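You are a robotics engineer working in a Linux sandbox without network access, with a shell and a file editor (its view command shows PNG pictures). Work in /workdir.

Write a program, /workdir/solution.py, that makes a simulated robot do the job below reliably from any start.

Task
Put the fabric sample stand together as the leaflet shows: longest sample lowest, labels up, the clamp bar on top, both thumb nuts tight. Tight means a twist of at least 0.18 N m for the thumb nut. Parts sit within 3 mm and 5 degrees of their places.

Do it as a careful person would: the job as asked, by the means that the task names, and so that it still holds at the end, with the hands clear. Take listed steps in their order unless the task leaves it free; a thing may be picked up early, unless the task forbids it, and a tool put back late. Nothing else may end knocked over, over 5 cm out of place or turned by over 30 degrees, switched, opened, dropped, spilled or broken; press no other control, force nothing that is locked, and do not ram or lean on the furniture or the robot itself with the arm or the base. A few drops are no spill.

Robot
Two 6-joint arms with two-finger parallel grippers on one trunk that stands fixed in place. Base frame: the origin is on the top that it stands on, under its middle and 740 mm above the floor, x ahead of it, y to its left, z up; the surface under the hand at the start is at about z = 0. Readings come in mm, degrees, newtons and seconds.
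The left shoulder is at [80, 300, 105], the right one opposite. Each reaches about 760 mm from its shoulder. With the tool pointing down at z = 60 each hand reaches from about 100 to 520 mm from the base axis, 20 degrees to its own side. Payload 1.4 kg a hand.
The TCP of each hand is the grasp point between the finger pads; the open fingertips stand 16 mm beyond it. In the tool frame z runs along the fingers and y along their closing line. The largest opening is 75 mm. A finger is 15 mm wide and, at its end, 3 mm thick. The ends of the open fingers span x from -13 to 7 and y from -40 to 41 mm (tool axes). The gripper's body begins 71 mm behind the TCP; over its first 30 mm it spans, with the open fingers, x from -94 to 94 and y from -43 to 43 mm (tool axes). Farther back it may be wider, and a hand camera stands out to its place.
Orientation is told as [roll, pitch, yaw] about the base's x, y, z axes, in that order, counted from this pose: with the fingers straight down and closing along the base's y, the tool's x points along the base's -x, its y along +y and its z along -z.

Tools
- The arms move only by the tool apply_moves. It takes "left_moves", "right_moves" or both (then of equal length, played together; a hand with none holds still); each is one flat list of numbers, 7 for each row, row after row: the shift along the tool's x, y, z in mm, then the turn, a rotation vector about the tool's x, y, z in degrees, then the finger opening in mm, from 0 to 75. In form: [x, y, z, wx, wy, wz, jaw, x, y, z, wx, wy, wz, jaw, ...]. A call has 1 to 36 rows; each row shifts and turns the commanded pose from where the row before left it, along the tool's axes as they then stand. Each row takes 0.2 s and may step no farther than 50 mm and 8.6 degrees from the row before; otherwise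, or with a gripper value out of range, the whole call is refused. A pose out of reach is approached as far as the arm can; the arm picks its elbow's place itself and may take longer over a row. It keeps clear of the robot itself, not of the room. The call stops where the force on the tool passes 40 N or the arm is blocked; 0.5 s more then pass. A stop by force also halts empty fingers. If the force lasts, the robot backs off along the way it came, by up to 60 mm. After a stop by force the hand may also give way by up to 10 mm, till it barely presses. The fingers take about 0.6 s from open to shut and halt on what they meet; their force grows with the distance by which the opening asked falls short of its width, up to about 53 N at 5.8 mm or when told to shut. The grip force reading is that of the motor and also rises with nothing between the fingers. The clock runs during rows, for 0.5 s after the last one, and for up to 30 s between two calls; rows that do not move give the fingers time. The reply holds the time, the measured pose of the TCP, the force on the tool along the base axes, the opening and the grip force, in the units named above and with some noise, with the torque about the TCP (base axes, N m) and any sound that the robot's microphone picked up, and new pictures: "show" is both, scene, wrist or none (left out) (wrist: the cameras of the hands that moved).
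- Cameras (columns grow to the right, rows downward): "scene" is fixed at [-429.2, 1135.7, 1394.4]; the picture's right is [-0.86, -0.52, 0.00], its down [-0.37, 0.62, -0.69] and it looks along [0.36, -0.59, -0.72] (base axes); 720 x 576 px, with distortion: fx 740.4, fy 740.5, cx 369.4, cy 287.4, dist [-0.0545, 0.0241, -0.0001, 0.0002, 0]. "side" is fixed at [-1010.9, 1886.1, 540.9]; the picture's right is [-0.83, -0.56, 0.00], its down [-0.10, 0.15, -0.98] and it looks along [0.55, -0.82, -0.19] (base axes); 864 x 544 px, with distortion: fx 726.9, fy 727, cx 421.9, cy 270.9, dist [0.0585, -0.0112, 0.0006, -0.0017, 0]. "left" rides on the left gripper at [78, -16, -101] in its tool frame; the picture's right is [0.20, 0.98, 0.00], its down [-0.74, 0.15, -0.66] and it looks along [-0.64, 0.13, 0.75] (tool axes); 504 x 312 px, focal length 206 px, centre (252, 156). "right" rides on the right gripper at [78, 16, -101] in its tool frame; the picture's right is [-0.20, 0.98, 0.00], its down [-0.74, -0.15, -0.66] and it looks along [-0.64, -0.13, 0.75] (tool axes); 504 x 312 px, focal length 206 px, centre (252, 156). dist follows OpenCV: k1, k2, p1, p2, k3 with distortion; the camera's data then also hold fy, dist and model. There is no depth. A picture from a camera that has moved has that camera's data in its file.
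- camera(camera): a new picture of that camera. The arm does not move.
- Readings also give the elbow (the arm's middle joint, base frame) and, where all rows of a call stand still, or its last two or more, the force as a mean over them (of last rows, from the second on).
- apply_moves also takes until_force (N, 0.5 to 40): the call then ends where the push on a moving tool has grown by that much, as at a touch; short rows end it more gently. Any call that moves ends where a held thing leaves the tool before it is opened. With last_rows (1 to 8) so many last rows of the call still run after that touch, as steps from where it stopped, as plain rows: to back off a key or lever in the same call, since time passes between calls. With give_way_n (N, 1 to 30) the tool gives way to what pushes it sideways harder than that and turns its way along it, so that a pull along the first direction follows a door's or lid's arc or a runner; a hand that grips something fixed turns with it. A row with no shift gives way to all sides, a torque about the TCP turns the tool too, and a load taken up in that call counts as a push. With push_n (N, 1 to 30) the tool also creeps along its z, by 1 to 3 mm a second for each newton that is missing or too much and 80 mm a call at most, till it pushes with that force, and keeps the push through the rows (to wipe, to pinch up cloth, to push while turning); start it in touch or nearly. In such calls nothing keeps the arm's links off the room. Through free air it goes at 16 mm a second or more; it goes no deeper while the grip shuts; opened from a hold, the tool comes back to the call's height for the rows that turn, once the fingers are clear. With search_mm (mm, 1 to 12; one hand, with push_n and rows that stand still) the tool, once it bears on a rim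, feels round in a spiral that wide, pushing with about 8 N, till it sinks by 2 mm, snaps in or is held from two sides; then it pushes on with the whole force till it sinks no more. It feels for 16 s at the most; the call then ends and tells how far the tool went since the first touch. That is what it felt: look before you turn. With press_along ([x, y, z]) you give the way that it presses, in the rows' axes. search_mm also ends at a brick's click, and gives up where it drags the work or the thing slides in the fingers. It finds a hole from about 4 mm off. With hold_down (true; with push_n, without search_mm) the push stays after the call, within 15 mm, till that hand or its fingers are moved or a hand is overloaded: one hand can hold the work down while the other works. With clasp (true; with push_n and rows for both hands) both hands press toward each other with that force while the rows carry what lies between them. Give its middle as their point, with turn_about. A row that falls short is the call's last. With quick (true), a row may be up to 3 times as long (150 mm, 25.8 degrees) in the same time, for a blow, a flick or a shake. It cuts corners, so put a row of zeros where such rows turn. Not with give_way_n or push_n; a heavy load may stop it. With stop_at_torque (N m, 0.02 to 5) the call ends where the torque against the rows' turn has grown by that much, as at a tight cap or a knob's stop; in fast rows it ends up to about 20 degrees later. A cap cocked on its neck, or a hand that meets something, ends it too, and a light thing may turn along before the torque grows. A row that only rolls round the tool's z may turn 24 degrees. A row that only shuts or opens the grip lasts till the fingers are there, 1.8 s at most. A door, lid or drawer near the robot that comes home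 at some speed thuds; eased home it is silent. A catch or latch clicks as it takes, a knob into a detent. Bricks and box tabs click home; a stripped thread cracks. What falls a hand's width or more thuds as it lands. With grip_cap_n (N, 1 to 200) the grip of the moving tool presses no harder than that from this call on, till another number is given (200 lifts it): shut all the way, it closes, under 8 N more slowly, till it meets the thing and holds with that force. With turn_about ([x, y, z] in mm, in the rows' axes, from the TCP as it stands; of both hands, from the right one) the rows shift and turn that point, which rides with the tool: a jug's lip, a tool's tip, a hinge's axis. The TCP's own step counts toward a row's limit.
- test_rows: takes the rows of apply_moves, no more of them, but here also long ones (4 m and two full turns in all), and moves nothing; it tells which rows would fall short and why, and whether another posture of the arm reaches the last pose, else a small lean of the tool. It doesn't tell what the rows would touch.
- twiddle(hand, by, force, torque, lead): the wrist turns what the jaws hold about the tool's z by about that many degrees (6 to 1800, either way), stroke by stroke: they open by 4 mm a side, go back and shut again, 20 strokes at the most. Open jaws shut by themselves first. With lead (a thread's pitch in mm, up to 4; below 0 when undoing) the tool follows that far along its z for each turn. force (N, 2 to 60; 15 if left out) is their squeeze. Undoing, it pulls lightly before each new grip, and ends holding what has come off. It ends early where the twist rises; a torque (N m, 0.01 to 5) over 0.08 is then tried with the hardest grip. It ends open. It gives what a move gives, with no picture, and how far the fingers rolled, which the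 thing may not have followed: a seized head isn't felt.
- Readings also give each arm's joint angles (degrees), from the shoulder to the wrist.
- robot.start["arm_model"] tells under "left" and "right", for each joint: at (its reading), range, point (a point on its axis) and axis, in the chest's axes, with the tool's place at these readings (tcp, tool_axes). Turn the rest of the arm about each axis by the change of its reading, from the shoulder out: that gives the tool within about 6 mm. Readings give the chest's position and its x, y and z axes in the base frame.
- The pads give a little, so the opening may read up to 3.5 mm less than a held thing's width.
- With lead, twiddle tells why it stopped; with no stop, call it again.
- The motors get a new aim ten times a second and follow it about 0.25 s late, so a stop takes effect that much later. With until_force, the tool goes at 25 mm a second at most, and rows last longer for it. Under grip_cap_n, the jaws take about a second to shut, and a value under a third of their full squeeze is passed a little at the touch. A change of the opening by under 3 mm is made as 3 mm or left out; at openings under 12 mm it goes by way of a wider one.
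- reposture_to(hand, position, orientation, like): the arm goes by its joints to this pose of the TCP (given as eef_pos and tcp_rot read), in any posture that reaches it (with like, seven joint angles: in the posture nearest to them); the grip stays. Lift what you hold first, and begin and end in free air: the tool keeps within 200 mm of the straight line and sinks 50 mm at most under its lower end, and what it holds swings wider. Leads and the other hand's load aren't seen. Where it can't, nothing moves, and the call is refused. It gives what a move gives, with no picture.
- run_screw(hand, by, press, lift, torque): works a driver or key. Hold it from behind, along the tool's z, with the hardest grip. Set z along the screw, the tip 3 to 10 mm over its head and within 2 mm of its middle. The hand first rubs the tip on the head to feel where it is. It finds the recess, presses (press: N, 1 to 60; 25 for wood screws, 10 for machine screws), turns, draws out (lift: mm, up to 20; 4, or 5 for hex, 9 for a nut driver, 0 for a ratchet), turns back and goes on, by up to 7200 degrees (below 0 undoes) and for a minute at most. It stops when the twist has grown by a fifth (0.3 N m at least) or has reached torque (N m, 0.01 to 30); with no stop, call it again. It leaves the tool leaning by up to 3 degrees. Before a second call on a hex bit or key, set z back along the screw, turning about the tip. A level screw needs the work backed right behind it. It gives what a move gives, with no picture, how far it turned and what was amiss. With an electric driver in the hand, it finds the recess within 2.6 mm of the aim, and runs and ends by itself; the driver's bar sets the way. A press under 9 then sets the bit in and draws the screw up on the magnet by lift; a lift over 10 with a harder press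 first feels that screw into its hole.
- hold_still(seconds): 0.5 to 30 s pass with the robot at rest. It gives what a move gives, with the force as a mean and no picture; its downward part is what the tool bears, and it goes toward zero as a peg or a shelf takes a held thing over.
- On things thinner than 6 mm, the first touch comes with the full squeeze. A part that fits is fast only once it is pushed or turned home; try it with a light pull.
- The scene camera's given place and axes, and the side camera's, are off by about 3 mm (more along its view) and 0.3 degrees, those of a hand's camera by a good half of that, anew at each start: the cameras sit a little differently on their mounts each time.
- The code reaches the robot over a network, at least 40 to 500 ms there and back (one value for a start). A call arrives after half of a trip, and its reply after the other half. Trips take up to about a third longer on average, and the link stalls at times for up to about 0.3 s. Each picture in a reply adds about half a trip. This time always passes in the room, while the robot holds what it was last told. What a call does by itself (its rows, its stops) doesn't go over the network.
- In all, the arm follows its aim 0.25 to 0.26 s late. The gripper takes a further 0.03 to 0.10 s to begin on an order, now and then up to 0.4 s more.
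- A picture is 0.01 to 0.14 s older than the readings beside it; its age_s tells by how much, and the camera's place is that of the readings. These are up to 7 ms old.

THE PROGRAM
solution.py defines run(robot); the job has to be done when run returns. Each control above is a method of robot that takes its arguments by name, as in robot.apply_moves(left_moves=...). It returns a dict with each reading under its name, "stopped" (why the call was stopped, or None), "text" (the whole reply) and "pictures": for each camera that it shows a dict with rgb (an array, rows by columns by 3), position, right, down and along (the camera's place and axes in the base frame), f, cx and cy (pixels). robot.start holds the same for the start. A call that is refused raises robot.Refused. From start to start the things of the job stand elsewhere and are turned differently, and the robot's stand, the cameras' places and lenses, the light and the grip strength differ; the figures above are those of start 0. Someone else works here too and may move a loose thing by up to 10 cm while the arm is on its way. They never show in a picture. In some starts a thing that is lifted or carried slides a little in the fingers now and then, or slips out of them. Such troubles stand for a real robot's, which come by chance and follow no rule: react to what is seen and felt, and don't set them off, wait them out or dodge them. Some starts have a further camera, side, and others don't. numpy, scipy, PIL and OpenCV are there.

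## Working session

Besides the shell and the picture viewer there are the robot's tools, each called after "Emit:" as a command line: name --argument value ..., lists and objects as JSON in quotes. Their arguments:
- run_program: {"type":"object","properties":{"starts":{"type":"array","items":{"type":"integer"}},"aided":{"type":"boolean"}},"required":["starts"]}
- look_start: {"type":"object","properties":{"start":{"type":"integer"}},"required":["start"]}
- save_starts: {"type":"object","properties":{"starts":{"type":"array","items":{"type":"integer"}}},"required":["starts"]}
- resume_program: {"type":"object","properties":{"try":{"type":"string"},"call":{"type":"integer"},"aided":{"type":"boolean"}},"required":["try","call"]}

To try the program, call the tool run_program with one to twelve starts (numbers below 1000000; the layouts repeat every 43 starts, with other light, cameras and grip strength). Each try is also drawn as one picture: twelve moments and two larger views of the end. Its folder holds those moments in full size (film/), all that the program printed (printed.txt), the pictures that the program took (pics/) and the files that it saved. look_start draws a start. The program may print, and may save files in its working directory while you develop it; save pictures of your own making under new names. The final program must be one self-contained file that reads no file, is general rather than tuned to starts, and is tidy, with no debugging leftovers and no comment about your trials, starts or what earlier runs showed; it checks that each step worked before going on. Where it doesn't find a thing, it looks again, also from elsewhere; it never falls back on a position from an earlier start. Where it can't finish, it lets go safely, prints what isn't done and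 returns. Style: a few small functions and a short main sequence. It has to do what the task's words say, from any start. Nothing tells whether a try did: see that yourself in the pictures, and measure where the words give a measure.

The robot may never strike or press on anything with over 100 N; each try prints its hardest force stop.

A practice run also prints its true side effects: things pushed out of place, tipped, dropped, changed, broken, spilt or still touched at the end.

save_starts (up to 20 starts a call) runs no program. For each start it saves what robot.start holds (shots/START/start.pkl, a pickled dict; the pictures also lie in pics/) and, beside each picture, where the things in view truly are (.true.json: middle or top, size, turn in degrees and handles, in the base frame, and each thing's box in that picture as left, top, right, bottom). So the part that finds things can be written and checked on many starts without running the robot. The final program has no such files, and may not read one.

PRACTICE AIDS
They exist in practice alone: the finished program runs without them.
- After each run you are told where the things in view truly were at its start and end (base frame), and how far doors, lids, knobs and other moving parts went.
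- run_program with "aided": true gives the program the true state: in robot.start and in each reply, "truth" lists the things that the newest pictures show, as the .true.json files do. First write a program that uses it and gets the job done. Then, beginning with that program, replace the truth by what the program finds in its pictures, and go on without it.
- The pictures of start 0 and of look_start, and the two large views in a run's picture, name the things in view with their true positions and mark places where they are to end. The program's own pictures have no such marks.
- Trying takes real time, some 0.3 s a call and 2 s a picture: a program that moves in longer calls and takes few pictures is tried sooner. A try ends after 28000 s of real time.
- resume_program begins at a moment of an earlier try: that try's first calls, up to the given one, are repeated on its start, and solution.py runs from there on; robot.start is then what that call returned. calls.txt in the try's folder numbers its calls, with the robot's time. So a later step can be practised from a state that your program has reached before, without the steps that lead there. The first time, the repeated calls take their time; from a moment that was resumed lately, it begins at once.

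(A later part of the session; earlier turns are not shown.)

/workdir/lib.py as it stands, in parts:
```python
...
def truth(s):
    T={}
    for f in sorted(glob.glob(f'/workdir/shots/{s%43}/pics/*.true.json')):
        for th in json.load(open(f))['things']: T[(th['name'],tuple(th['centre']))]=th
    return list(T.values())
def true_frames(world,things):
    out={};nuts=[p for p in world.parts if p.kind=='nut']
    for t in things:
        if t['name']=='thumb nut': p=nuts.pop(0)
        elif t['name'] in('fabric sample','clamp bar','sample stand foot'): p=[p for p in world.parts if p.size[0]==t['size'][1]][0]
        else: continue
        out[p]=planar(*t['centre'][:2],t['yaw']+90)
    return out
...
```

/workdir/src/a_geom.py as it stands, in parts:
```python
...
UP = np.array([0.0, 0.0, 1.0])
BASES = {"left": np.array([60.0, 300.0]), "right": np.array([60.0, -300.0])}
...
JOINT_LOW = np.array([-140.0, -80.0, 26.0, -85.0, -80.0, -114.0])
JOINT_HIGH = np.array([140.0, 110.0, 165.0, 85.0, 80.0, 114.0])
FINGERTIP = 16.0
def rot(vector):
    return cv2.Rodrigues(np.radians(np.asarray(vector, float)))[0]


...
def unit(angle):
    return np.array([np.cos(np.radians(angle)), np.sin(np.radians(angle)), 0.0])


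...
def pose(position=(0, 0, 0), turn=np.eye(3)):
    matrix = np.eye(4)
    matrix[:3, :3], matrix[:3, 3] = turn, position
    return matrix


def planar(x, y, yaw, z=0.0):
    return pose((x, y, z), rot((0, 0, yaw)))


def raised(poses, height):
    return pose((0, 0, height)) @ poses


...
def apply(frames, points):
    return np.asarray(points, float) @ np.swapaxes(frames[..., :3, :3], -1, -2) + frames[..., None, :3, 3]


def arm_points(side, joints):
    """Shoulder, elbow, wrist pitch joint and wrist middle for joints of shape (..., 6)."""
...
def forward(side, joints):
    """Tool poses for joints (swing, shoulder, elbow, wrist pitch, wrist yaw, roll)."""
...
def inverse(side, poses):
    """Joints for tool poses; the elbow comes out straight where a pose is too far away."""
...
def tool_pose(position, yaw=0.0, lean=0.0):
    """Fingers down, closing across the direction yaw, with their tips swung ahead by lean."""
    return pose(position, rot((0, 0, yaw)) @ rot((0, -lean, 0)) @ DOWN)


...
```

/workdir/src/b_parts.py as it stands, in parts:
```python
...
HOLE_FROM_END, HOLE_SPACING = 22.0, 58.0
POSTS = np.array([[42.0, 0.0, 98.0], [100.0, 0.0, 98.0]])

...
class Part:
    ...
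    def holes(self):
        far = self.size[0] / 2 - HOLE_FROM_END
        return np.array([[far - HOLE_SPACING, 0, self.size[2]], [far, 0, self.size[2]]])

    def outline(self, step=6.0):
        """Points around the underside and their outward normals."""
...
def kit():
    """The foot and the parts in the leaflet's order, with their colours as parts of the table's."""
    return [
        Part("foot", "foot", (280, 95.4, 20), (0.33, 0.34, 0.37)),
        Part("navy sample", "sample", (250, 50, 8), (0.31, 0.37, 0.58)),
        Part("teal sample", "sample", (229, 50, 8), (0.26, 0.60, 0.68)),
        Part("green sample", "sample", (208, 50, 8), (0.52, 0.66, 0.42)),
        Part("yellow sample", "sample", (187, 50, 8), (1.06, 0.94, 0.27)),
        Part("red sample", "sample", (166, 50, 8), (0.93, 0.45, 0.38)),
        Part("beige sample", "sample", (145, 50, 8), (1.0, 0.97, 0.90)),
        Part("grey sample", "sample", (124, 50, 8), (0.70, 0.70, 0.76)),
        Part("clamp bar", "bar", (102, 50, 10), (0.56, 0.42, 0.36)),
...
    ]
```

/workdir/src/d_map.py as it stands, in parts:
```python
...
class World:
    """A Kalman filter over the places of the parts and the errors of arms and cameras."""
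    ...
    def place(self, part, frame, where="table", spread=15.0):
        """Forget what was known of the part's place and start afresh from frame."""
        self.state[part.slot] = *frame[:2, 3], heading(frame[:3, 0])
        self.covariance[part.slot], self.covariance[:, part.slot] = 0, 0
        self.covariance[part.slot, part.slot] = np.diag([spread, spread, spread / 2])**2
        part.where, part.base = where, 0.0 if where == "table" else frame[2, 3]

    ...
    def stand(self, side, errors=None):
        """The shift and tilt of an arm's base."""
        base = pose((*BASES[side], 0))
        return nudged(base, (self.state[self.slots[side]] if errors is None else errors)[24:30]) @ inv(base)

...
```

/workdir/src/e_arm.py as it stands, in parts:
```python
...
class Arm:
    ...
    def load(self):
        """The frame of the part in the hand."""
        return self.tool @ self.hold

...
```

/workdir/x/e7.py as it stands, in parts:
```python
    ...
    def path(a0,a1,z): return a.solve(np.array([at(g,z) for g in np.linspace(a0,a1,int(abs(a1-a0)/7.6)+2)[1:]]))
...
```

View /workdir/v/m.png

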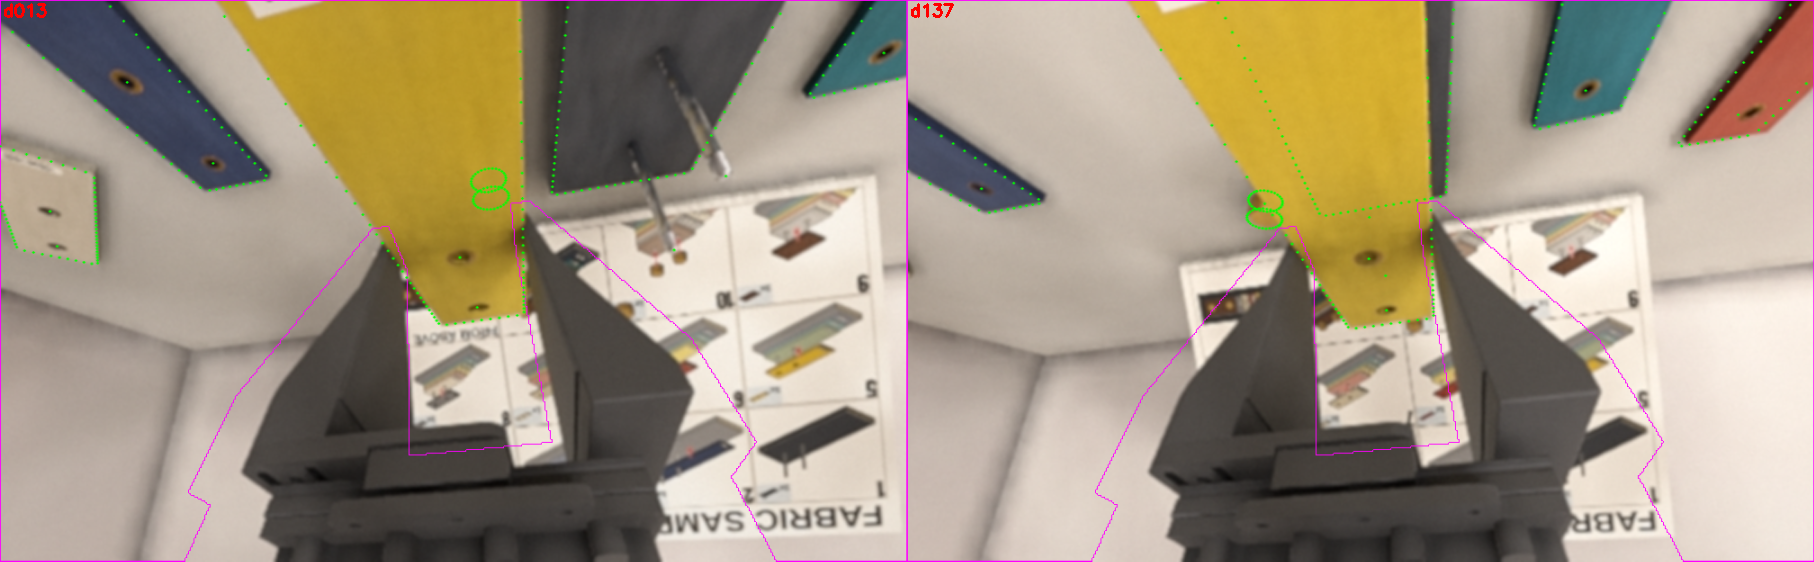

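```bash
cd /workdir
python3 - <<'E'
s=open('/workdir/src/b_parts.py').read()
s=s.replace('(280, 95.4, 20)','(280, 95.4, 19.2)')
open('/workdir/src/b_parts.py','w').write(s)
E
cat > src/f_plan.py <<'E'
# ---------------------------------------------------------------- room to move

LEAFLET_TILT, LEAFLET_SIZE = 29.0, (420.0, 303.0)
FINGER_BALLS = np.array([[-9, 1.5, 14, 2], [4, 1.5, 14, 2], [-10, 4, 2, 5], [2, 4, 2, 5], [-14, 8, -18, 9],
                         [0, 8, -18, 9], [-22, 14, -45, 15], [-2, 14, -45, 15]], float)
BODY_BALLS = np.array([[x, y, -86, 15] for x in (-78, -45, -12) for y in (-48, -16, 16, 48)]
                      + [[78, y, -101, 20] for y in (-16, 16)]
                      + [[35, 0, -105, 15], [-44, 0, -130, 38], [-44, 0, -175, 42]], float)
POLE_BALLS = np.array([[0, 0, 0, 64], [0, 0, 35, 60], [0, 0, 85, 42], [-160, 0, 600, 40], [-165, 0, 680, 45]]
                      + [[-0.37 * rise, 0, 110 + rise, 30] for rise in range(0, 460, 40)]
                      + [[-100, y, 660, 55] for y in (-45, 0, 45)], float)


def placed(frames, balls):
    """Balls (x, y, z, radius) carried by frames."""
    middles = apply(frames, balls[:, :3])
    return np.concatenate([middles, np.broadcast_to(balls[:, 3:], middles.shape[:-1] + (1,))], -1)


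def part_balls(part):
    rim = part.outline(step=14)[0]
    points = np.r_[rim * (1 - part.size[2] / np.array(part.size)), rim[:len(rim) // 2] * [1, 0, 0]]
    return np.c_[points + UP * part.size[2] / 2, np.full(len(points), part.size[2] / 2)]


def hand_balls(jaw):
    finger = FINGER_BALLS + [0, jaw / 2, 0, 0]
    return np.r_[finger, finger * [1, -1, 1, 1], BODY_BALLS]


def link_balls(side, joints):
    """Balls over the upper arm, the forearm and the wrist's motor."""
    points = arm_points(side, joints)
    shares = np.array([[0.35, 0.65, 0, 0], [0, 1, 0, 0], [0, 0.7, 0.3, 0], [0, 0.35, 0.65, 0], [0, 0, 1, 0]])
    forearm = points[..., 2, :] - points[..., 1, :]
    motor = points[..., 3, :] + 60 * forearm / norm(forearm, axis=-1, keepdims=True)
    middles = np.concatenate([shares @ points, motor[..., None, :]], -2)
    radii = np.broadcast_to([[45.0], [65], [65], [50], [42], [45]], middles.shape[:-1] + (1,))
    return np.concatenate([middles, radii], -1)


def arm_balls(side, joints, carried):
    return np.concatenate([placed(forward(side, joints), carried), link_balls(side, joints)], -2)


def box(size, frame):
    """An obstacle: the frame of its middle, its half sizes, and a radius that rounds it."""
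    return frame @ pose(UP * size[2] / 2), np.array(size) / 2, 0.0


def balls_as_obstacles(balls):
    return [(pose(ball[:3]), np.zeros(3), ball[3]) for ball in balls]


def fixtures(world):
    """The robot's own base, the leaflet, the wall behind it, and the posts."""
    width, length = LEAFLET_SIZE
    things = balls_as_obstacles(POLE_BALLS)
    for base in BASES.values():
        things += [box((76, 204, 5), pose((*base, 0))), box((90, 90, 150), pose((*base, 0)))]
    things += [box((8, width, length), world.leaflet @ pose(turn=rot((0, LEAFLET_TILT, 0)))),
               box((190, width, 4), world.leaflet @ pose((93, 0, 0))),
               box((200, 4000, 2000), world.leaflet @ pose((290, 0, 0)))]
    return things + [box((7, 7, z), world.frame(world.foot) @ pose((x, y, 0))) for x, y, z in POSTS]


def obstacles(world, but=()):
    parts = [part for part in world.parts if part.where in ("table", "stand") and part not in but]
    return fixtures(world) + [box(part.size, world.frame(part)) for part in parts]


def clearance(balls, things):
    """The least gap between each set of balls and the obstacles."""
    gap = np.full(balls.shape[:-1], np.inf)
    for frame, half, radius in things:
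        beyond = np.abs((balls[..., :3] - frame[:3, 3]) @ frame[:3, :3]) - half
        gap = np.minimum(gap, norm(np.maximum(beyond, 0), axis=-1) + np.minimum(beyond.max(-1), 0) - radius)
    return (gap - balls[..., 3]).min(-1)


def strain(joints):
    """A cost that grows toward the ends of the joints' ranges and with a straight elbow."""
    margin = np.minimum(joints - JOINT_LOW, JOINT_HIGH - joints)
    cost = (np.maximum(0, 1 - margin / [15, 15, 40, 10, 15, 15])**2).sum(-1) + (joints[..., 5] / 200)**2
    return np.where(margin.min(-1) < 0, np.inf, cost)


def rate(side, tools, jaw=None, things=(), rise=35.0):
    """The cost of coming down to these tool poses; endless where one is out of reach or blocked."""
    joints = inverse(side, tools)
    cost = strain(joints) + strain(inverse(side, raised(tools, rise))) / 2
    within = np.isfinite(cost)
    if things and within.any():
        gap = clearance(arm_balls(side, joints[within], hand_balls(jaw)), things)
        cost[within] += np.where(gap < 1, np.inf, 3 * np.maximum(0, 1 - gap / 12)**2)
    return cost


# ---------------------------------------------------------------- grasps and plans

LEANS = (0, 8, 15, 20, 24, 28, 33)


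@dataclass
class Plan:
    """Which arm takes a part how, and where it takes it to."""
    side: str
    grasp: np.ndarray
    target: np.ndarray
    mounts: bool


def opening(part):
    return part.size[1] + 18


def grasps(part):
    """Tool poses in the part's frame, with their costs for carrying it and for mounting it."""
    tip = pose((0, 0, -FINGERTIP))
    if part.kind == "nut":
        yaws, leans = np.array(list(product(range(0, 360, 15), LEANS))).T
        tools = [tool_pose(unit(yaw) * lean / 10 + 5 * UP, yaw, lean) for yaw, lean in zip(yaws, leans)]
        return np.array(tools) @ tip, 0 * leans, (leans / 60)**2
    reach = part.size[0] / 2 - 12
    alongs = np.linspace(-reach, reach, int(reach / 6) + 1)
    yaws, alongs, leans = np.array(list(product((0, 180), alongs, LEANS))).T
    tools = [tool_pose((along, 0, 0), yaw, lean) for yaw, along, lean in zip(yaws, alongs, leans)]
    past_hole = alongs * np.cos(np.radians(yaws)) - part.holes[0, 0]
    mounting = (past_hole / 45)**2 + ((leans - 18) / 20)**2
    return np.array(tools) @ tip, (alongs / 70)**2 + (leans / 60)**2, mounting


def seats(world, part):
    """The frames that are right for the part on the stand."""
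    foot = world.frame(world.foot)
    mounted = [other for other in world.parts if other.where == "stand"]
    height = world.foot.size[2] + 0.6 + sum(other.size[2] for other in mounted if other.kind != "nut")
    if part.kind == "nut":
        post = POSTS[-1 - sum(other.kind == "nut" for other in mounted)]
        return np.array([foot @ planar(*post[:2], yaw, post[2] - NUT_LEAD_IN) for yaw in range(0, 360, 15)])
    along = POSTS[1, 0] - part.holes[1, 0]
    return np.array([foot @ planar(along, 0, yaw, height) for yaw in ((0, 180) if part.kind == "bar" else (0,))])


def mounting_costs(world, part, side, tools):
    """For each grasp the cost of mounting the part with it, and the seat that suits it best."""
    frames = seats(world, part)
    things = obstacles(world, but=[part, world.foot] + [other for other in world.parts if other.where == "stand"])
    seated = frames[:, None] @ tools
    over_posts = raised(seated, POSTS[0, 2] + 15 - frames[0, 2, 3])
    cost = rate(side, seated, opening(part), things, rise=0) / 2 + 2 * rate(side, over_posts, rise=8)
    return cost.min(0), frames[cost.argmin(0)]


def free_spots(world, part):
    """Frames on the table before the leaflet where the part would lie clear of everything."""
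    yaws = range(0, 360, 15) if part.kind != "nut" else (0,)
    spots = np.array([planar(*spot) for spot in product(range(140, 520, 20), range(-480, 500, 20), yaws)])
    corners = np.array(list(product((-0.5, 0.5), (-0.5, 0.5), (0,)))) * part.size
    spots = spots[apply(spots, corners)[..., 0].min(-1) > 60]
    things = obstacles(world, but=[part])
    spots = spots[clearance(placed(spots, np.array([[0, 0, 4, part.size[1] / 2]])), things) > 10]
    return spots[clearance(placed(spots, part_balls(part)), things) > 14]


def plan_for(world, part):
    """The best plan that mounts the part, else one that lays it where it can be taken for mounting."""
    tools, carrying, mounting = grasps(part)
    things, jaw = obstacles(world, but=[part]), opening(part)
    pick = {side: carrying + rate(side, world.frame(part) @ tools, jaw, things) for side in BASES}
    mount, seat = {}, {}
    for side in BASES:
        cost, seat[side] = mounting_costs(world, part, side, tools)
        mount[side] = cost + mounting
    options = []
    for side in BASES:
        best = np.argmin(pick[side] + mount[side])
        options.append((pick[side][best] + mount[side][best], Plan(side, tools[best], seat[side][best], True)))
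    if min(cost for cost, _ in options) > 3.5:
        options += list(transfers(world, part, tools, pick, {side: mount[side] + carrying for side in BASES}))
    cost, plan = min(options, key=lambda option: option[0])
    return (plan, cost) if np.isfinite(cost) else (None, cost)


def transfers(world, part, tools, pick, mount):
    """Costs and plans of laying the part on a free spot from which it can be mounted."""
    spots, things, jaw = free_spots(world, part), obstacles(world, but=[part]), opening(part)

    def cheapest(costs, frames, *room):
        best = {side: np.argsort(costs[side])[:16] for side in BASES}
        totals = [costs[side][best[side]] + rate(side, frames[:, None] @ tools[best[side]], *room) for side in BASES]
        choices = [(side, index) for side in BASES for index in best[side]]
        return np.hstack(totals).min(1), [choices[k] for k in np.hstack(totals).argmin(1)]

    if len(spots):
        spots = spots[np.argsort(cheapest(pick, spots)[0] + np.minimum(cheapest(mount, spots)[0], 20))[:300]]
        (laying, choices), taking = cheapest(pick, spots, jaw, things), cheapest(mount, spots, jaw, things)[0]
        for spot, first, second, (side, index) in zip(spots, laying, taking, choices):
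            yield 2.5 + first + min(second, 20), Plan(side, tools[index], spot, False)
E
sed -i 's/^POSTS = np.array/NUT_LEAD_IN = 6.5\nPOSTS = np.array/' src/b_parts.py
cat >> lib.py <<'E'
def true_world(s):
    w=World(pickle.load(open(f'/workdir/shots/{s}/start.pkl','rb')));T=truth(s)
    for p,F in true_frames(w,T).items(): w.place(p,F,spread=1.0)
    l=[t for t in T if 'leaflet' in t['name']]
    w.leaflet=planar(*l[0]['centre'][:2],l[0]['yaw']+90)@pose((-93,0,0)) if l else w.frame(w.foot)@pose((215,0,0))
    return w
E
cat > t/pl.py <<'E'
import sys;sys.path.insert(0,'/workdir')
from lib import *
for s in map(int,sys.argv[1:]) if sys.argv[1:] else range(43):
    w=true_world(s);out=[];t0=time.time()
    for p in w.parts[1:]:
        o=''
        for k in range(3):
            pl,c=plan_for(w,p)
            if pl is None: o+='NONE'+str(np.int32(w.state[p.slot]).tolist());break
            o+=f'{pl.side[0]}{c:.1f}'+('' if pl.mounts else '>')
            if pl.mounts: break
            w.place(p,pl.target)
        w.place(p,seats(w,p)[0],'stand');out.append(p.name[:2]+':'+o)
    print(s,int(w.state[w.foot.slot][1]),' '.join(out),round(time.time()-t0),flush=True)
E
timeout 550 python3 t/pl.py
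```

```text
0 20 na:r0.9 te:l0.5 gr:l2.0 ye:l0.5 re:l0.3 be:r0.7 gr:r3.0>l0.4 cl:l0.6 fi:r0.4 se:r0.2 15
1 -30 na:r0.6 te:r0.6 gr:l1.0 ye:r3.3>l0.8 re:l0.8 be:r3.2>r0.3 gr:r3.5>l0.9 cl:r0.7 fi:r0.3 se:l0.2 32
2 -30 na:r0.8 te:r0.6 gr:l2.9>r0.4 ye:r3.3>l0.8 re:l0.8 be:r3.6>l0.8 gr:r1.3 cl:r1.0 fi:l0.4 se:l0.2 30
3 20 na:r0.8 te:l0.8 gr:l0.8 ye:l0.6 re:l0.3 be:r3.0>l0.4 gr:r1.2 cl:l0.5 fi:r0.4 se:r0.2 11
4 20 na:r1.2 te:r0.9 gr:l0.6 ye:r0.6 re:l0.3 be:r0.5 gr:r2.9>l0.3 cl:r0.8 fi:l0.2 se:l0.1 11
5 120 na:l1.2 te:l0.4 gr:l0.3 ye:l0.7 re:l0.2 be:r4.6>l0.2 gr:r2.9>l0.2 cl:l1.2 fi:l0.2 se:l0.1 21
6 -80 na:r0.5 te:r0.5 gr:l2.9>r0.3 ye:r0.2 re:r0.7 be:r0.6 gr:r0.4 cl:r0.9 fi:r0.2 se:r0.2 9
7 120 na:l0.7 te:l3.4>l0.6 gr:l0.2 ye:l0.5 re:l0.2 be:r2.8>l0.2 gr:r2.8>l0.2 cl:l0.3 fi:l0.4 se:l0.1 28
8 20 na:r3.2>l0.6 te:l3.3>r0.8 gr:l1.0 ye:r0.7 re:l0.3 be:r2.9>l0.3 gr:r1.3 cl:l0.6 fi:r0.3 se:l0.1 26
9 20 na:r1.1 te:l3.3>r0.7 gr:l0.5 ye:r0.6 re:l3.2>r0.6 be:r0.9 gr:r1.3 cl:l0.6 fi:l0.3 se:l0.2 21
10 -80 na:r0.5 te:r2.9 gr:l2.3 ye:r0.2 re:l1.8 be:r0.2 gr:r3.4>r0.5 cl:r0.7 fi:r0.2 se:l0.7 13
11 120 na:l0.8 te:l0.4 gr:l0.3 ye:l0.4 re:l0.2 be:r3.0 gr:r3.1>l0.3 cl:l0.4 fi:l0.5 se:l0.3 17
12 120 na:l1.3 te:l0.4 gr:l0.4 ye:l0.3 re:l3.3>l0.4 be:NONE[620, -164, -37] gr:r2.9>l0.2 cl:l0.3 fi:l0.2 se:l0.1 32
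13 -180 na:r0.5 te:r0.4 gr:r0.5 ye:r0.2 re:l2.7>r0.1 be:r3.7>r0.5 gr:r3.2>r0.4 cl:r0.8 fi:r0.4 se:r0.1 33
14 -180 na:r0.5 te:r0.5 gr:r2.8 ye:r0.2 re:l2.7>r0.1 be:r0.3 gr:r3.6>r0.4 cl:r2.6 fi:r0.3 se:r0.1 21
15 70 na:r1.7 te:l0.4 gr:l0.3 ye:l0.9 re:l0.2 be:r1.6 gr:r1.7 cl:r2.7 fi:l0.7 se:l0.1 2
16 -180 na:r0.4 te:r0.3 gr:r0.6 ye:r0.2 re:l2.9>r0.1 be:r3.3>r0.4 gr:r3.3>r0.4 cl:r0.8 fi:r0.1 se:l3.2>r0.1 40
17 -180 na:r0.4 te:r0.4 gr:l2.8>r0.2 ye:r3.2>r0.4 re:r2.1 be:r3.3>r0.4 gr:r0.6 cl:r0.7 fi:r0.2 se:r0.1 36
18 -152 na:r1.1 te:r0.3 gr:l2.9>r0.2 ye:r0.2 re:r0.1 be:NONE[771, -252, -153] gr:r1.9 cl:r0.6 fi:r0.6 se:r0.1 19
19 20 na:r1.1 te:l3.3>r0.7 gr:l3.2>r0.7 ye:r0.7 re:l0.3 be:r3.3>l0.4 gr:r3.3>l0.4 cl:r1.3 fi:l0.6 se:l0.1 41
20 120 na:l1.9 te:l0.4 gr:l0.6 ye:l0.4 re:l0.3 be:r2.8>l0.2 gr:r2.9>l0.3 cl:l0.5 fi:l0.3 se:l0.1 24
21 -30 na:r0.6 te:r1.5 gr:l2.9>r0.3 ye:r0.3 re:l0.7 be:r0.5 gr:r3.3>l0.6 cl:r0.6 fi:r0.3 se:l0.1 19
22 -180 na:r0.5 te:l3.2>r0.3 gr:l2.9>r0.2 ye:r3.2>r0.4 re:r0.5 be:NONE[521, -565, -131] gr:r0.2 cl:r1.3 fi:r0.1 se:r0.4 40
```

```bash
cd /workdir && ls && ls src x t && wc -l src/*.py x/*.py && cat src/a_geom.py src/b_parts.py src/c_view.py
```

```text
__pycache__
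build.py
ck
dev.py
devlog.py
kin.py
lib.py
pics
runs
shots
solution.py
src
start0
t
v
vis.py
x
src:
a_geom.py
b_parts.py
c_view.py
d_map.py
e_arm.py
f_plan.py

t:
ba.py
ba2.py
ekf.py
err.pkl
err.py
err2.py
fr.py
fr2.py
hold.py
hold2.py
mont.py
pl.py
plan.py
q1.py
q2.py
stiff.py

x:
common.py
e1.py
e10.py
e2.py
e3.py
e4.py
e5.py
e6.py
e7.py
e8.py
e9.py
  129 src/a_geom.py
   54 src/b_parts.py
  182 src/c_view.py
  129 src/d_map.py
  123 src/e_arm.py
  199 src/f_plan.py
   62 x/common.py
   65 x/e1.py
   38 x/e10.py
   38 x/e2.py
   17 x/e3.py
   29 x/e4.py
   11 x/e5.py
   20 x/e6.py
   15 x/e7.py
   25 x/e8.py
   30 x/e9.py
 1166 total
"""Put the fabric sample stand together.

The cameras feed one map that holds the places of the parts and the errors of the arms.
Each part is taken by a planned grasp, measured in the hand, and lowered onto the posts.
Lengths are in mm, angles in degrees, forces in newtons.
"""
from dataclasses import dataclass
from itertools import product

import cv2
import numpy as np
from numpy.linalg import inv, norm
from scipy.spatial.transform import Rotation

# ---------------------------------------------------------------- geometry and kinematics

DOWN = np.diag([-1.0, 1.0, -1.0])
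UP = np.array([0.0, 0.0, 1.0])
BASES = {"left": np.array([60.0, 300.0]), "right": np.array([60.0, -300.0])}
SHOULDER_OUT, SHOULDER_HEIGHT = 20.0, 105.1
LINKS = np.array([264.0, 252.24, 74.0])
ELBOW_STRAIGHT = 13.77
WRIST_IN_TOOL = np.array([-44.0, 0.0, -166.3])
JOINT_LOW = np.array([-140.0, -80.0, 26.0, -85.0, -80.0, -114.0])
JOINT_HIGH = np.array([140.0, 110.0, 165.0, 85.0, 80.0, 114.0])
FINGERTIP = 16.0


def rot(vector):
    return cv2.Rodrigues(np.radians(np.asarray(vector, float)))[0]


def rotvec(matrix):
    return Rotation.from_matrix(matrix).as_rotvec(degrees=True)


def unit(angle):
    return np.array([np.cos(np.radians(angle)), np.sin(np.radians(angle)), 0.0])


def heading(vector):
    return np.degrees(np.arctan2(vector[..., 1], vector[..., 0]))


def wrap(angle):
    return (angle + 180) % 360 - 180


def pose(position=(0, 0, 0), turn=np.eye(3)):
    matrix = np.eye(4)
    matrix[:3, :3], matrix[:3, 3] = turn, position
    return matrix


def planar(x, y, yaw, z=0.0):
    return pose((x, y, z), rot((0, 0, yaw)))


def raised(poses, height):
    return pose((0, 0, height)) @ poses


def nudged(frame, twist):
    """The frame shifted by twist[:3] and turned about its own origin by twist[3:]."""
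    return pose(frame[:3, 3] + twist[:3], rot(twist[3:]) @ frame[:3, :3])


def twist_between(start, end):
    return np.r_[end[:3, 3] - start[:3, 3], rotvec(end[:3, :3] @ start[:3, :3].T)]


def apply(frames, points):
    return np.asarray(points, float) @ np.swapaxes(frames[..., :3, :3], -1, -2) + frames[..., None, :3, 3]


def arm_points(side, joints):
    """Shoulder, elbow, wrist pitch joint and wrist middle for joints of shape (..., 6)."""
    pitch = np.radians(np.cumsum(joints[..., 1:4], -1) - [0, ELBOW_STRAIGHT, 0])
    zero = np.zeros_like(pitch[..., :1])
    out = SHOULDER_OUT + np.concatenate([zero, np.cumsum(LINKS * np.sin(pitch), -1)], -1)
    up = SHOULDER_HEIGHT + np.concatenate([zero, np.cumsum(LINKS * np.cos(pitch), -1)], -1)
    swing = np.radians(joints[..., :1])
    return np.stack([BASES[side][0] + out * np.cos(swing), BASES[side][1] + out * np.sin(swing), up], -1)


def forward(side, joints):
    """Tool poses for joints (swing, shoulder, elbow, wrist pitch, wrist yaw, roll)."""
    joints = np.asarray(joints, float)
    flat = joints.reshape(-1, 6)
    wrist = np.c_[flat[:, 1:4].sum(1) - 180, flat[:, 4:]]
    turn = Rotation.from_rotvec(flat[:, :1] * UP, degrees=True) * Rotation.from_euler("YXZ", wrist, degrees=True)
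    poses = np.tile(np.eye(4), (len(flat), 1, 1))
    poses[:, :3, :3] = turn.as_matrix() @ DOWN
    poses[:, :3, 3] = arm_points(side, flat)[:, 3] - poses[:, :3, :3] @ WRIST_IN_TOOL
    return poses.reshape(joints.shape[:-1] + (4, 4))


def inverse(side, poses):
    """Joints for tool poses; the elbow comes out straight where a pose is too far away."""
    wrist = poses[..., :3, 3] + poses[..., :3, :3] @ WRIST_IN_TOOL
    offset = wrist[..., :2] - BASES[side]
    swing = np.arctan2(offset[..., 1], offset[..., 0])
    turn = poses[..., :3, :3] @ DOWN
    cos, sin = np.cos(swing)[..., None], np.sin(swing)[..., None]
    along, across = cos * turn[..., 0, :] + sin * turn[..., 1, :], cos * turn[..., 1, :] - sin * turn[..., 0, :]
    pitch = np.arctan2(along[..., 2], turn[..., 2, 2])
    yaw, roll = -np.arcsin(np.clip(across[..., 2], -1, 1)), np.arctan2(across[..., 0], across[..., 1])
    out = norm(offset, axis=-1) - SHOULDER_OUT + LINKS[2] * np.sin(pitch)
    up = wrist[..., 2] - SHOULDER_HEIGHT + LINKS[2] * np.cos(pitch)
    bend = np.arccos(np.clip((out**2 + up**2 - LINKS[0]**2 - LINKS[1]**2) / (2 * LINKS[0] * LINKS[1]), -1, 1))
    shoulder = np.arctan2(out, up) - np.arctan2(LINKS[1] * np.sin(bend), LINKS[0] + LINKS[1] * np.cos(bend))
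    elbow = bend + np.radians(ELBOW_STRAIGHT)
    return np.degrees(np.stack([swing, shoulder, elbow, pitch + np.pi - shoulder - elbow, yaw, roll], -1))


def read_pose(reply, side):
    turn = Rotation.from_euler("xyz", reply[side + "_tcp_rot"], degrees=True).as_matrix()
    return pose(reply[side + "_eef_pos"], turn @ DOWN)


def tool_pose(position, yaw=0.0, lean=0.0):
    """Fingers down, closing across the direction yaw, with their tips swung ahead by lean."""
    return pose(position, rot((0, 0, yaw)) @ rot((0, -lean, 0)) @ DOWN)


def sensitivity(function, at, step=0.05):
    """Columns: the twist of the frame function(at) for a unit change of each entry of at."""
    frame = function(at)
    return np.array([twist_between(frame, function(at + step * one)) / step for one in np.eye(len(at))]).T
# ---------------------------------------------------------------- the parts

HOLE_FROM_END, HOLE_SPACING = 22.0, 58.0
NUT_LEAD_IN = 6.5
POSTS = np.array([[42.0, 0.0, 98.0], [100.0, 0.0, 98.0]])


@dataclass(eq=False)
class Part:
    """A part of the stand. Its frame lies in the middle of its underside, x toward its holes."""
    name: str
    kind: str
    size: tuple
    colour: tuple
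    where: str = "lost"
    base: float = 0.0
    slot: slice = None

    @property
    def holes(self):
        far = self.size[0] / 2 - HOLE_FROM_END
        return np.array([[far - HOLE_SPACING, 0, self.size[2]], [far, 0, self.size[2]]])

    def outline(self, step=6.0):
        """Points around the underside and their outward normals."""
        half = np.array([*self.size[:2], 0]) / 2
        if self.kind == "nut":
            normals = np.array([unit(angle) for angle in range(0, 360, 12)])
            return normals * half, normals
        points, normals = [], []
        for angle in range(0, 360, 90):
            normal, tangent = unit(angle), unit(angle + 90)
            reach = abs(tangent @ half) - 4
            for along in np.linspace(-reach, reach, int(2 * reach / step) + 2):
                points.append(normal * half + tangent * along)
                normals.append(normal)
        return np.array(points), np.array(normals)


def kit():
    """The foot and the parts in the leaflet's order, with their colours as parts of the table's."""
    return [
        Part("foot", "foot", (280, 95.4, 19.2), (0.33, 0.34, 0.37)),
        Part("navy sample", "sample", (250, 50, 8), (0.31, 0.37, 0.58)),
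        Part("teal sample", "sample", (229, 50, 8), (0.26, 0.60, 0.68)),
        Part("green sample", "sample", (208, 50, 8), (0.52, 0.66, 0.42)),
        Part("yellow sample", "sample", (187, 50, 8), (1.06, 0.94, 0.27)),
        Part("red sample", "sample", (166, 50, 8), (0.93, 0.45, 0.38)),
        Part("beige sample", "sample", (145, 50, 8), (1.0, 0.97, 0.90)),
        Part("grey sample", "sample", (124, 50, 8), (0.70, 0.70, 0.76)),
        Part("clamp bar", "bar", (102, 50, 10), (0.56, 0.42, 0.36)),
        Part("first thumb nut", "nut", (26.6, 26.6, 17), (0.85, 0.63, 0.25)),
        Part("second thumb nut", "nut", (26.6, 26.6, 17), (0.85, 0.63, 0.25)),
    ]
# ---------------------------------------------------------------- pictures

GAMMA = 2.0
FINGER = np.array([[x, y, 18] for x in (8, -14) for y in (-1, 5)]
                  + [[x, y, -50] for x in (9, -32) for y in (-1, 28)]
                  + [[x, y, -72] for x in (9, -50) for y in (-1, 28)], float)
PALM = np.array(list(product((9, -94), (-46, 46), (-69, -100))), float)


def camera_frame(picture):
    left, _, right = np.linalg.svd(np.array([picture["right"], picture["down"], picture["along"]]).T)
    return pose(picture["position"], left @ right)


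class View:
    """A picture with its camera and a mask of the pixels that the robot doesn't cover."""

    def __init__(self, name, picture):
        self.name, self.picture = name, picture
        self.camera = camera_frame(picture)
        self.image = cv2.GaussianBlur((picture["rgb"].astype(np.float32) / 255)**GAMMA, (0, 0), 0.7)
        self.free = np.ones(self.image.shape[:2], np.uint8)
        self.readings = self.slack = None

    def project(self, points):
        """Pixels and depths of points."""
        local = (points - self.camera[:3, 3]) @ self.camera[:3, :3]
        depth = local[..., 2]
        flat = local[..., :2] / np.maximum(depth, 1.0)[..., None]
        lens = self.picture
        if lens.get("dist") is not None:
            k1, k2, p1, p2, k3 = lens["dist"]
            square = np.minimum((flat**2).sum(-1, keepdims=True), 2.0)
            flat = flat * (1 + square * (k1 + square * (k2 + square * k3)) + 2 * (flat @ [[p2], [p1]])) + square * [p2, p1]
        return flat * [lens["f"], lens.get("fy") or lens["f"]] + [lens["cx"] - 0.5, lens["cy"] - 0.5], depth

    def cover(self, points):
        """Mask the hull of points."""
        pixels, depth = self.project(points)
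        if (depth > 10).sum() > 2:
            hull = cv2.convexHull(np.int32(np.clip(pixels[depth > 10], -5000, 5000).round()))
            cv2.fillConvexPoly(self.free, hull, 0)

    def sample(self, pixels, image=None):
        grid = np.clip(pixels, -1e4, 1e4).astype(np.float32).reshape(len(pixels), -1, 2)
        image = self.image if image is None else image
        values = cv2.remap(image, grid, None, cv2.INTER_LINEAR, borderMode=cv2.BORDER_CONSTANT)
        return values.reshape(pixels.shape[:-1] + image.shape[2:])

    def shows(self, points, blockers=()):
        """Which points are in the picture and hidden neither by the robot nor by blockers."""
        pixels, depth = self.project(points)
        free = cv2.erode(self.free, np.ones((5, 5)), borderValue=0)
        seen = (depth > 30) & (self.sample(pixels, free) > 0)
        for size, frame in blockers:
            seen &= ~crosses_box(self.camera[:3, 3], points, size, frame)
        return seen

    def pull(self, points, directions):
        """How the pixels of points move along image directions for each mm that the points move."""
        local = (points - self.camera[:3, 3]) @ self.camera[:3, :3]
        depth = local[:, 2:]
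        gradient = np.c_[directions, -(directions * local[:, :2]).sum(1, keepdims=True) / depth]
        return (gradient * self.picture["f"] / depth) @ self.camera[:3, :3].T


def crosses_box(eye, points, size, frame, margin=2.0):
    start, ends = apply(inv(frame), [eye])[0], apply(inv(frame), points)
    high = np.array([size[0] / 2, size[1] / 2, size[2]]) + margin
    low = np.array([-high[0], -high[1], 0])
    rays = ends - start + 1e-9
    first, second = (low - start) / rays, (high - start) / rays
    enter, leave = np.minimum(first, second).max(-1), np.maximum(first, second).min(-1)
    return (enter < leave) & (enter < 1) & (leave > 0)


def tint(light):
    """Brightness and two hues, scaled so that shade counts for little."""
    red, green, blue = np.moveaxis(light**(1 / GAMMA), -1, 0)
    grey = (red + green + blue) / 3 + 0.03
    return np.stack([np.log(grey) / 3, (red - green) / grey, (blue - green) / grey], -1)


def face_tint(view, part, frame, blockers):
    """The tint of the part's upper face, or None where too little of it is in view."""
    points = apply(frame, part.outline()[0] * 0.6 + UP * part.size[2])
    points = points[view.shows(points, blockers)]
    return np.median(tint(view.sample(view.project(points)[0])), 0) if len(points) > 3 else None


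def visible_edges(view, part, frame, blockers):
    """Points on the part's edges, their outward normals, and the sign of the step in brightness there."""
    points, normals = part.outline()
    points, normals = apply(frame, points), normals @ frame[:3, :3].T
    facing = ((view.camera[:3, 3] - points) * normals).sum(1) > 0
    top = points + frame[:3, 2] * part.size[2]
    use_top = ~facing if part.kind == "nut" else np.ones(len(top), bool)
    use_bottom = facing & (part.kind != "foot")
    name_plate = (normals @ frame[:3, 0] < -0.5) & (part.kind == "foot")
    signs = np.r_[-1.0 * (facing & ~name_plate)[use_top], np.full(use_bottom.sum(), part.kind != "nut")]
    points, normals = np.r_[top[use_top], points[use_bottom]], np.r_[normals[use_top], normals[use_bottom]]
    seen = view.shows(points, blockers)
    return points[seen], normals[seen], signs[seen]


def match_edges(view, part, frame, blockers, radius):
    """Edge points, the image normals there, how far along them the picture has each edge (or nan), how clearly."""
    points, outward, signs = visible_edges(view, part, frame, blockers)
    if len(points) == 0:
        return points, np.zeros((0, 2)), np.zeros(0), np.zeros(0)
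    pixels = view.project(points)[0]
    along = view.project(points + np.cross(frame[:3, 2], outward))[0] - pixels
    along /= norm(along, axis=1, keepdims=True) + 1e-9
    across = along[:, ::-1] * [-1, 1]
    across *= np.sign(((view.project(points + outward)[0] - pixels) * across).sum(1))[:, None]
    steps = np.arange(-radius - 3, radius + 3.1, 0.5)
    spread = np.arange(-1, 2) * (0.5 if part.kind == "nut" else 1.5)
    grid = pixels[:, None, None] + steps[:, None, None] * across[:, None, None] + spread[:, None] * along[:, None, None]
    light, free = view.sample(grid).mean(2), view.sample(grid[:, :, 1], view.free) > 0
    inner, outer, steps = light[:, :-8], light[:, 8:], steps[4:-4]
    slope = (light[:, 5:-3] - light[:, 3:-5]) * 255 / GAMMA
    strength = np.where(signs[:, None] == 0, norm(slope, axis=2), signs[:, None] * slope.sum(2) / np.sqrt(3))
    gain = ((inner + outer).mean(2) / 2 + 0.003)**(1 / GAMMA - 1) * free[:, 3:-5] * free[:, 5:-3]
    contrast = np.maximum(strength * gain, 0)
    appeal = contrast / (contrast + 12) * np.exp(-0.5 * (steps / radius)**2)
    face = face_tint(view, part, frame, blockers)
    if face is not None and part.kind != "nut":
        unlike = norm(tint(inner) - face, axis=2) / (0.06 + 0.25 * norm(tint(outer) - face, axis=2))
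        appeal /= 1 + np.where(signs[:, None] > 0, 0, unlike)**2
    appeal[:, 1:-1] *= (strength[:, 1:-1] >= strength[:, :-2]) & (strength[:, 1:-1] >= strength[:, 2:])
    each, peak = np.arange(len(points)), 1 + np.argmax(appeal[:, 1:-1], 1)
    before, best, after = (strength[each, peak + k] for k in (-1, 0, 1))
    offset = steps[peak] + 0.25 * (before - after) / np.minimum(before - 2 * best + after, -1e-6)
    clear = appeal[each, peak]
    return points, across, np.where(clear > 0.1, offset, np.nan), clear / 0.7


def match_holes(view, part, frame, blockers, radius=3.0):
    """For each hole in view: its middle and where the picture has it, in the plane of the part's face."""
    steps = np.arange(-12, 12.1, 0.5)
    flat = np.stack(np.meshgrid(steps, steps, [0]), -1)[:, :, 0]
    rim = norm(flat, axis=-1)
    found = []
    for hole in part.holes:
        points = apply(frame, hole + flat)
        if not view.shows(points[rim < 9], blockers).all():
            continue
        patch = view.sample(view.project(points)[0])**(1 / GAMMA)
        face = np.median(patch[rim > 9], axis=0)
        contrast = norm(patch - face, axis=-1)
        contrast = np.clip(contrast / (0.5 * np.percentile(contrast[rim < 8], 85) + 1e-6), 0.4, 1) - 0.4
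        middle = np.zeros(3)
        for _ in range(8):
            weight = contrast * (norm(flat - middle, axis=-1) < 8.5)
            middle = (flat * weight[..., None]).sum((0, 1)) / (weight.sum() + 1e-9)
        core = patch[norm(flat - middle, axis=-1) < 3].mean()
        if norm(middle) < radius and core < 0.85 * face.mean():
            found.append(apply(frame, [hole, hole + middle]))
    return found


def measure(view, part, frame, blockers, radius, holes=False):
    """Misfits in pixels between the picture and the part at frame, with the points and their pull."""
    matches = match_edges(view, part, frame, blockers, radius)
    points, across, misfit, weight = (column[~np.isnan(matches[2])] for column in matches)
    for expected, found in match_holes(view, part, frame, blockers, 6.0) if holes else ():
        points, across = np.r_[points, [expected] * 2], np.r_[across, np.eye(2)]
        misfit = np.r_[misfit, view.project(found)[0] - view.project(expected)[0]]
        weight = np.r_[weight, 15.0, 15.0]
    weight = weight / (1 + (misfit / max(0.5, radius / 3))**2)
    return points, view.pull(points, across), misfit, weight


def twist_rows(points, pull, origin):
    """How misfits answer to a twist of the points about origin."""
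    return np.c_[pull, np.radians(np.cross(points - origin, pull))]


def support(view, part, frame, blockers):
    """How many edge points of the part should be seen, and which share of them the picture confirms."""
    misfit = match_edges(view, part, frame, blockers, 3)[2]
    return len(misfit), (np.abs(misfit) < 1.3).sum() / max(len(misfit), 1)
```

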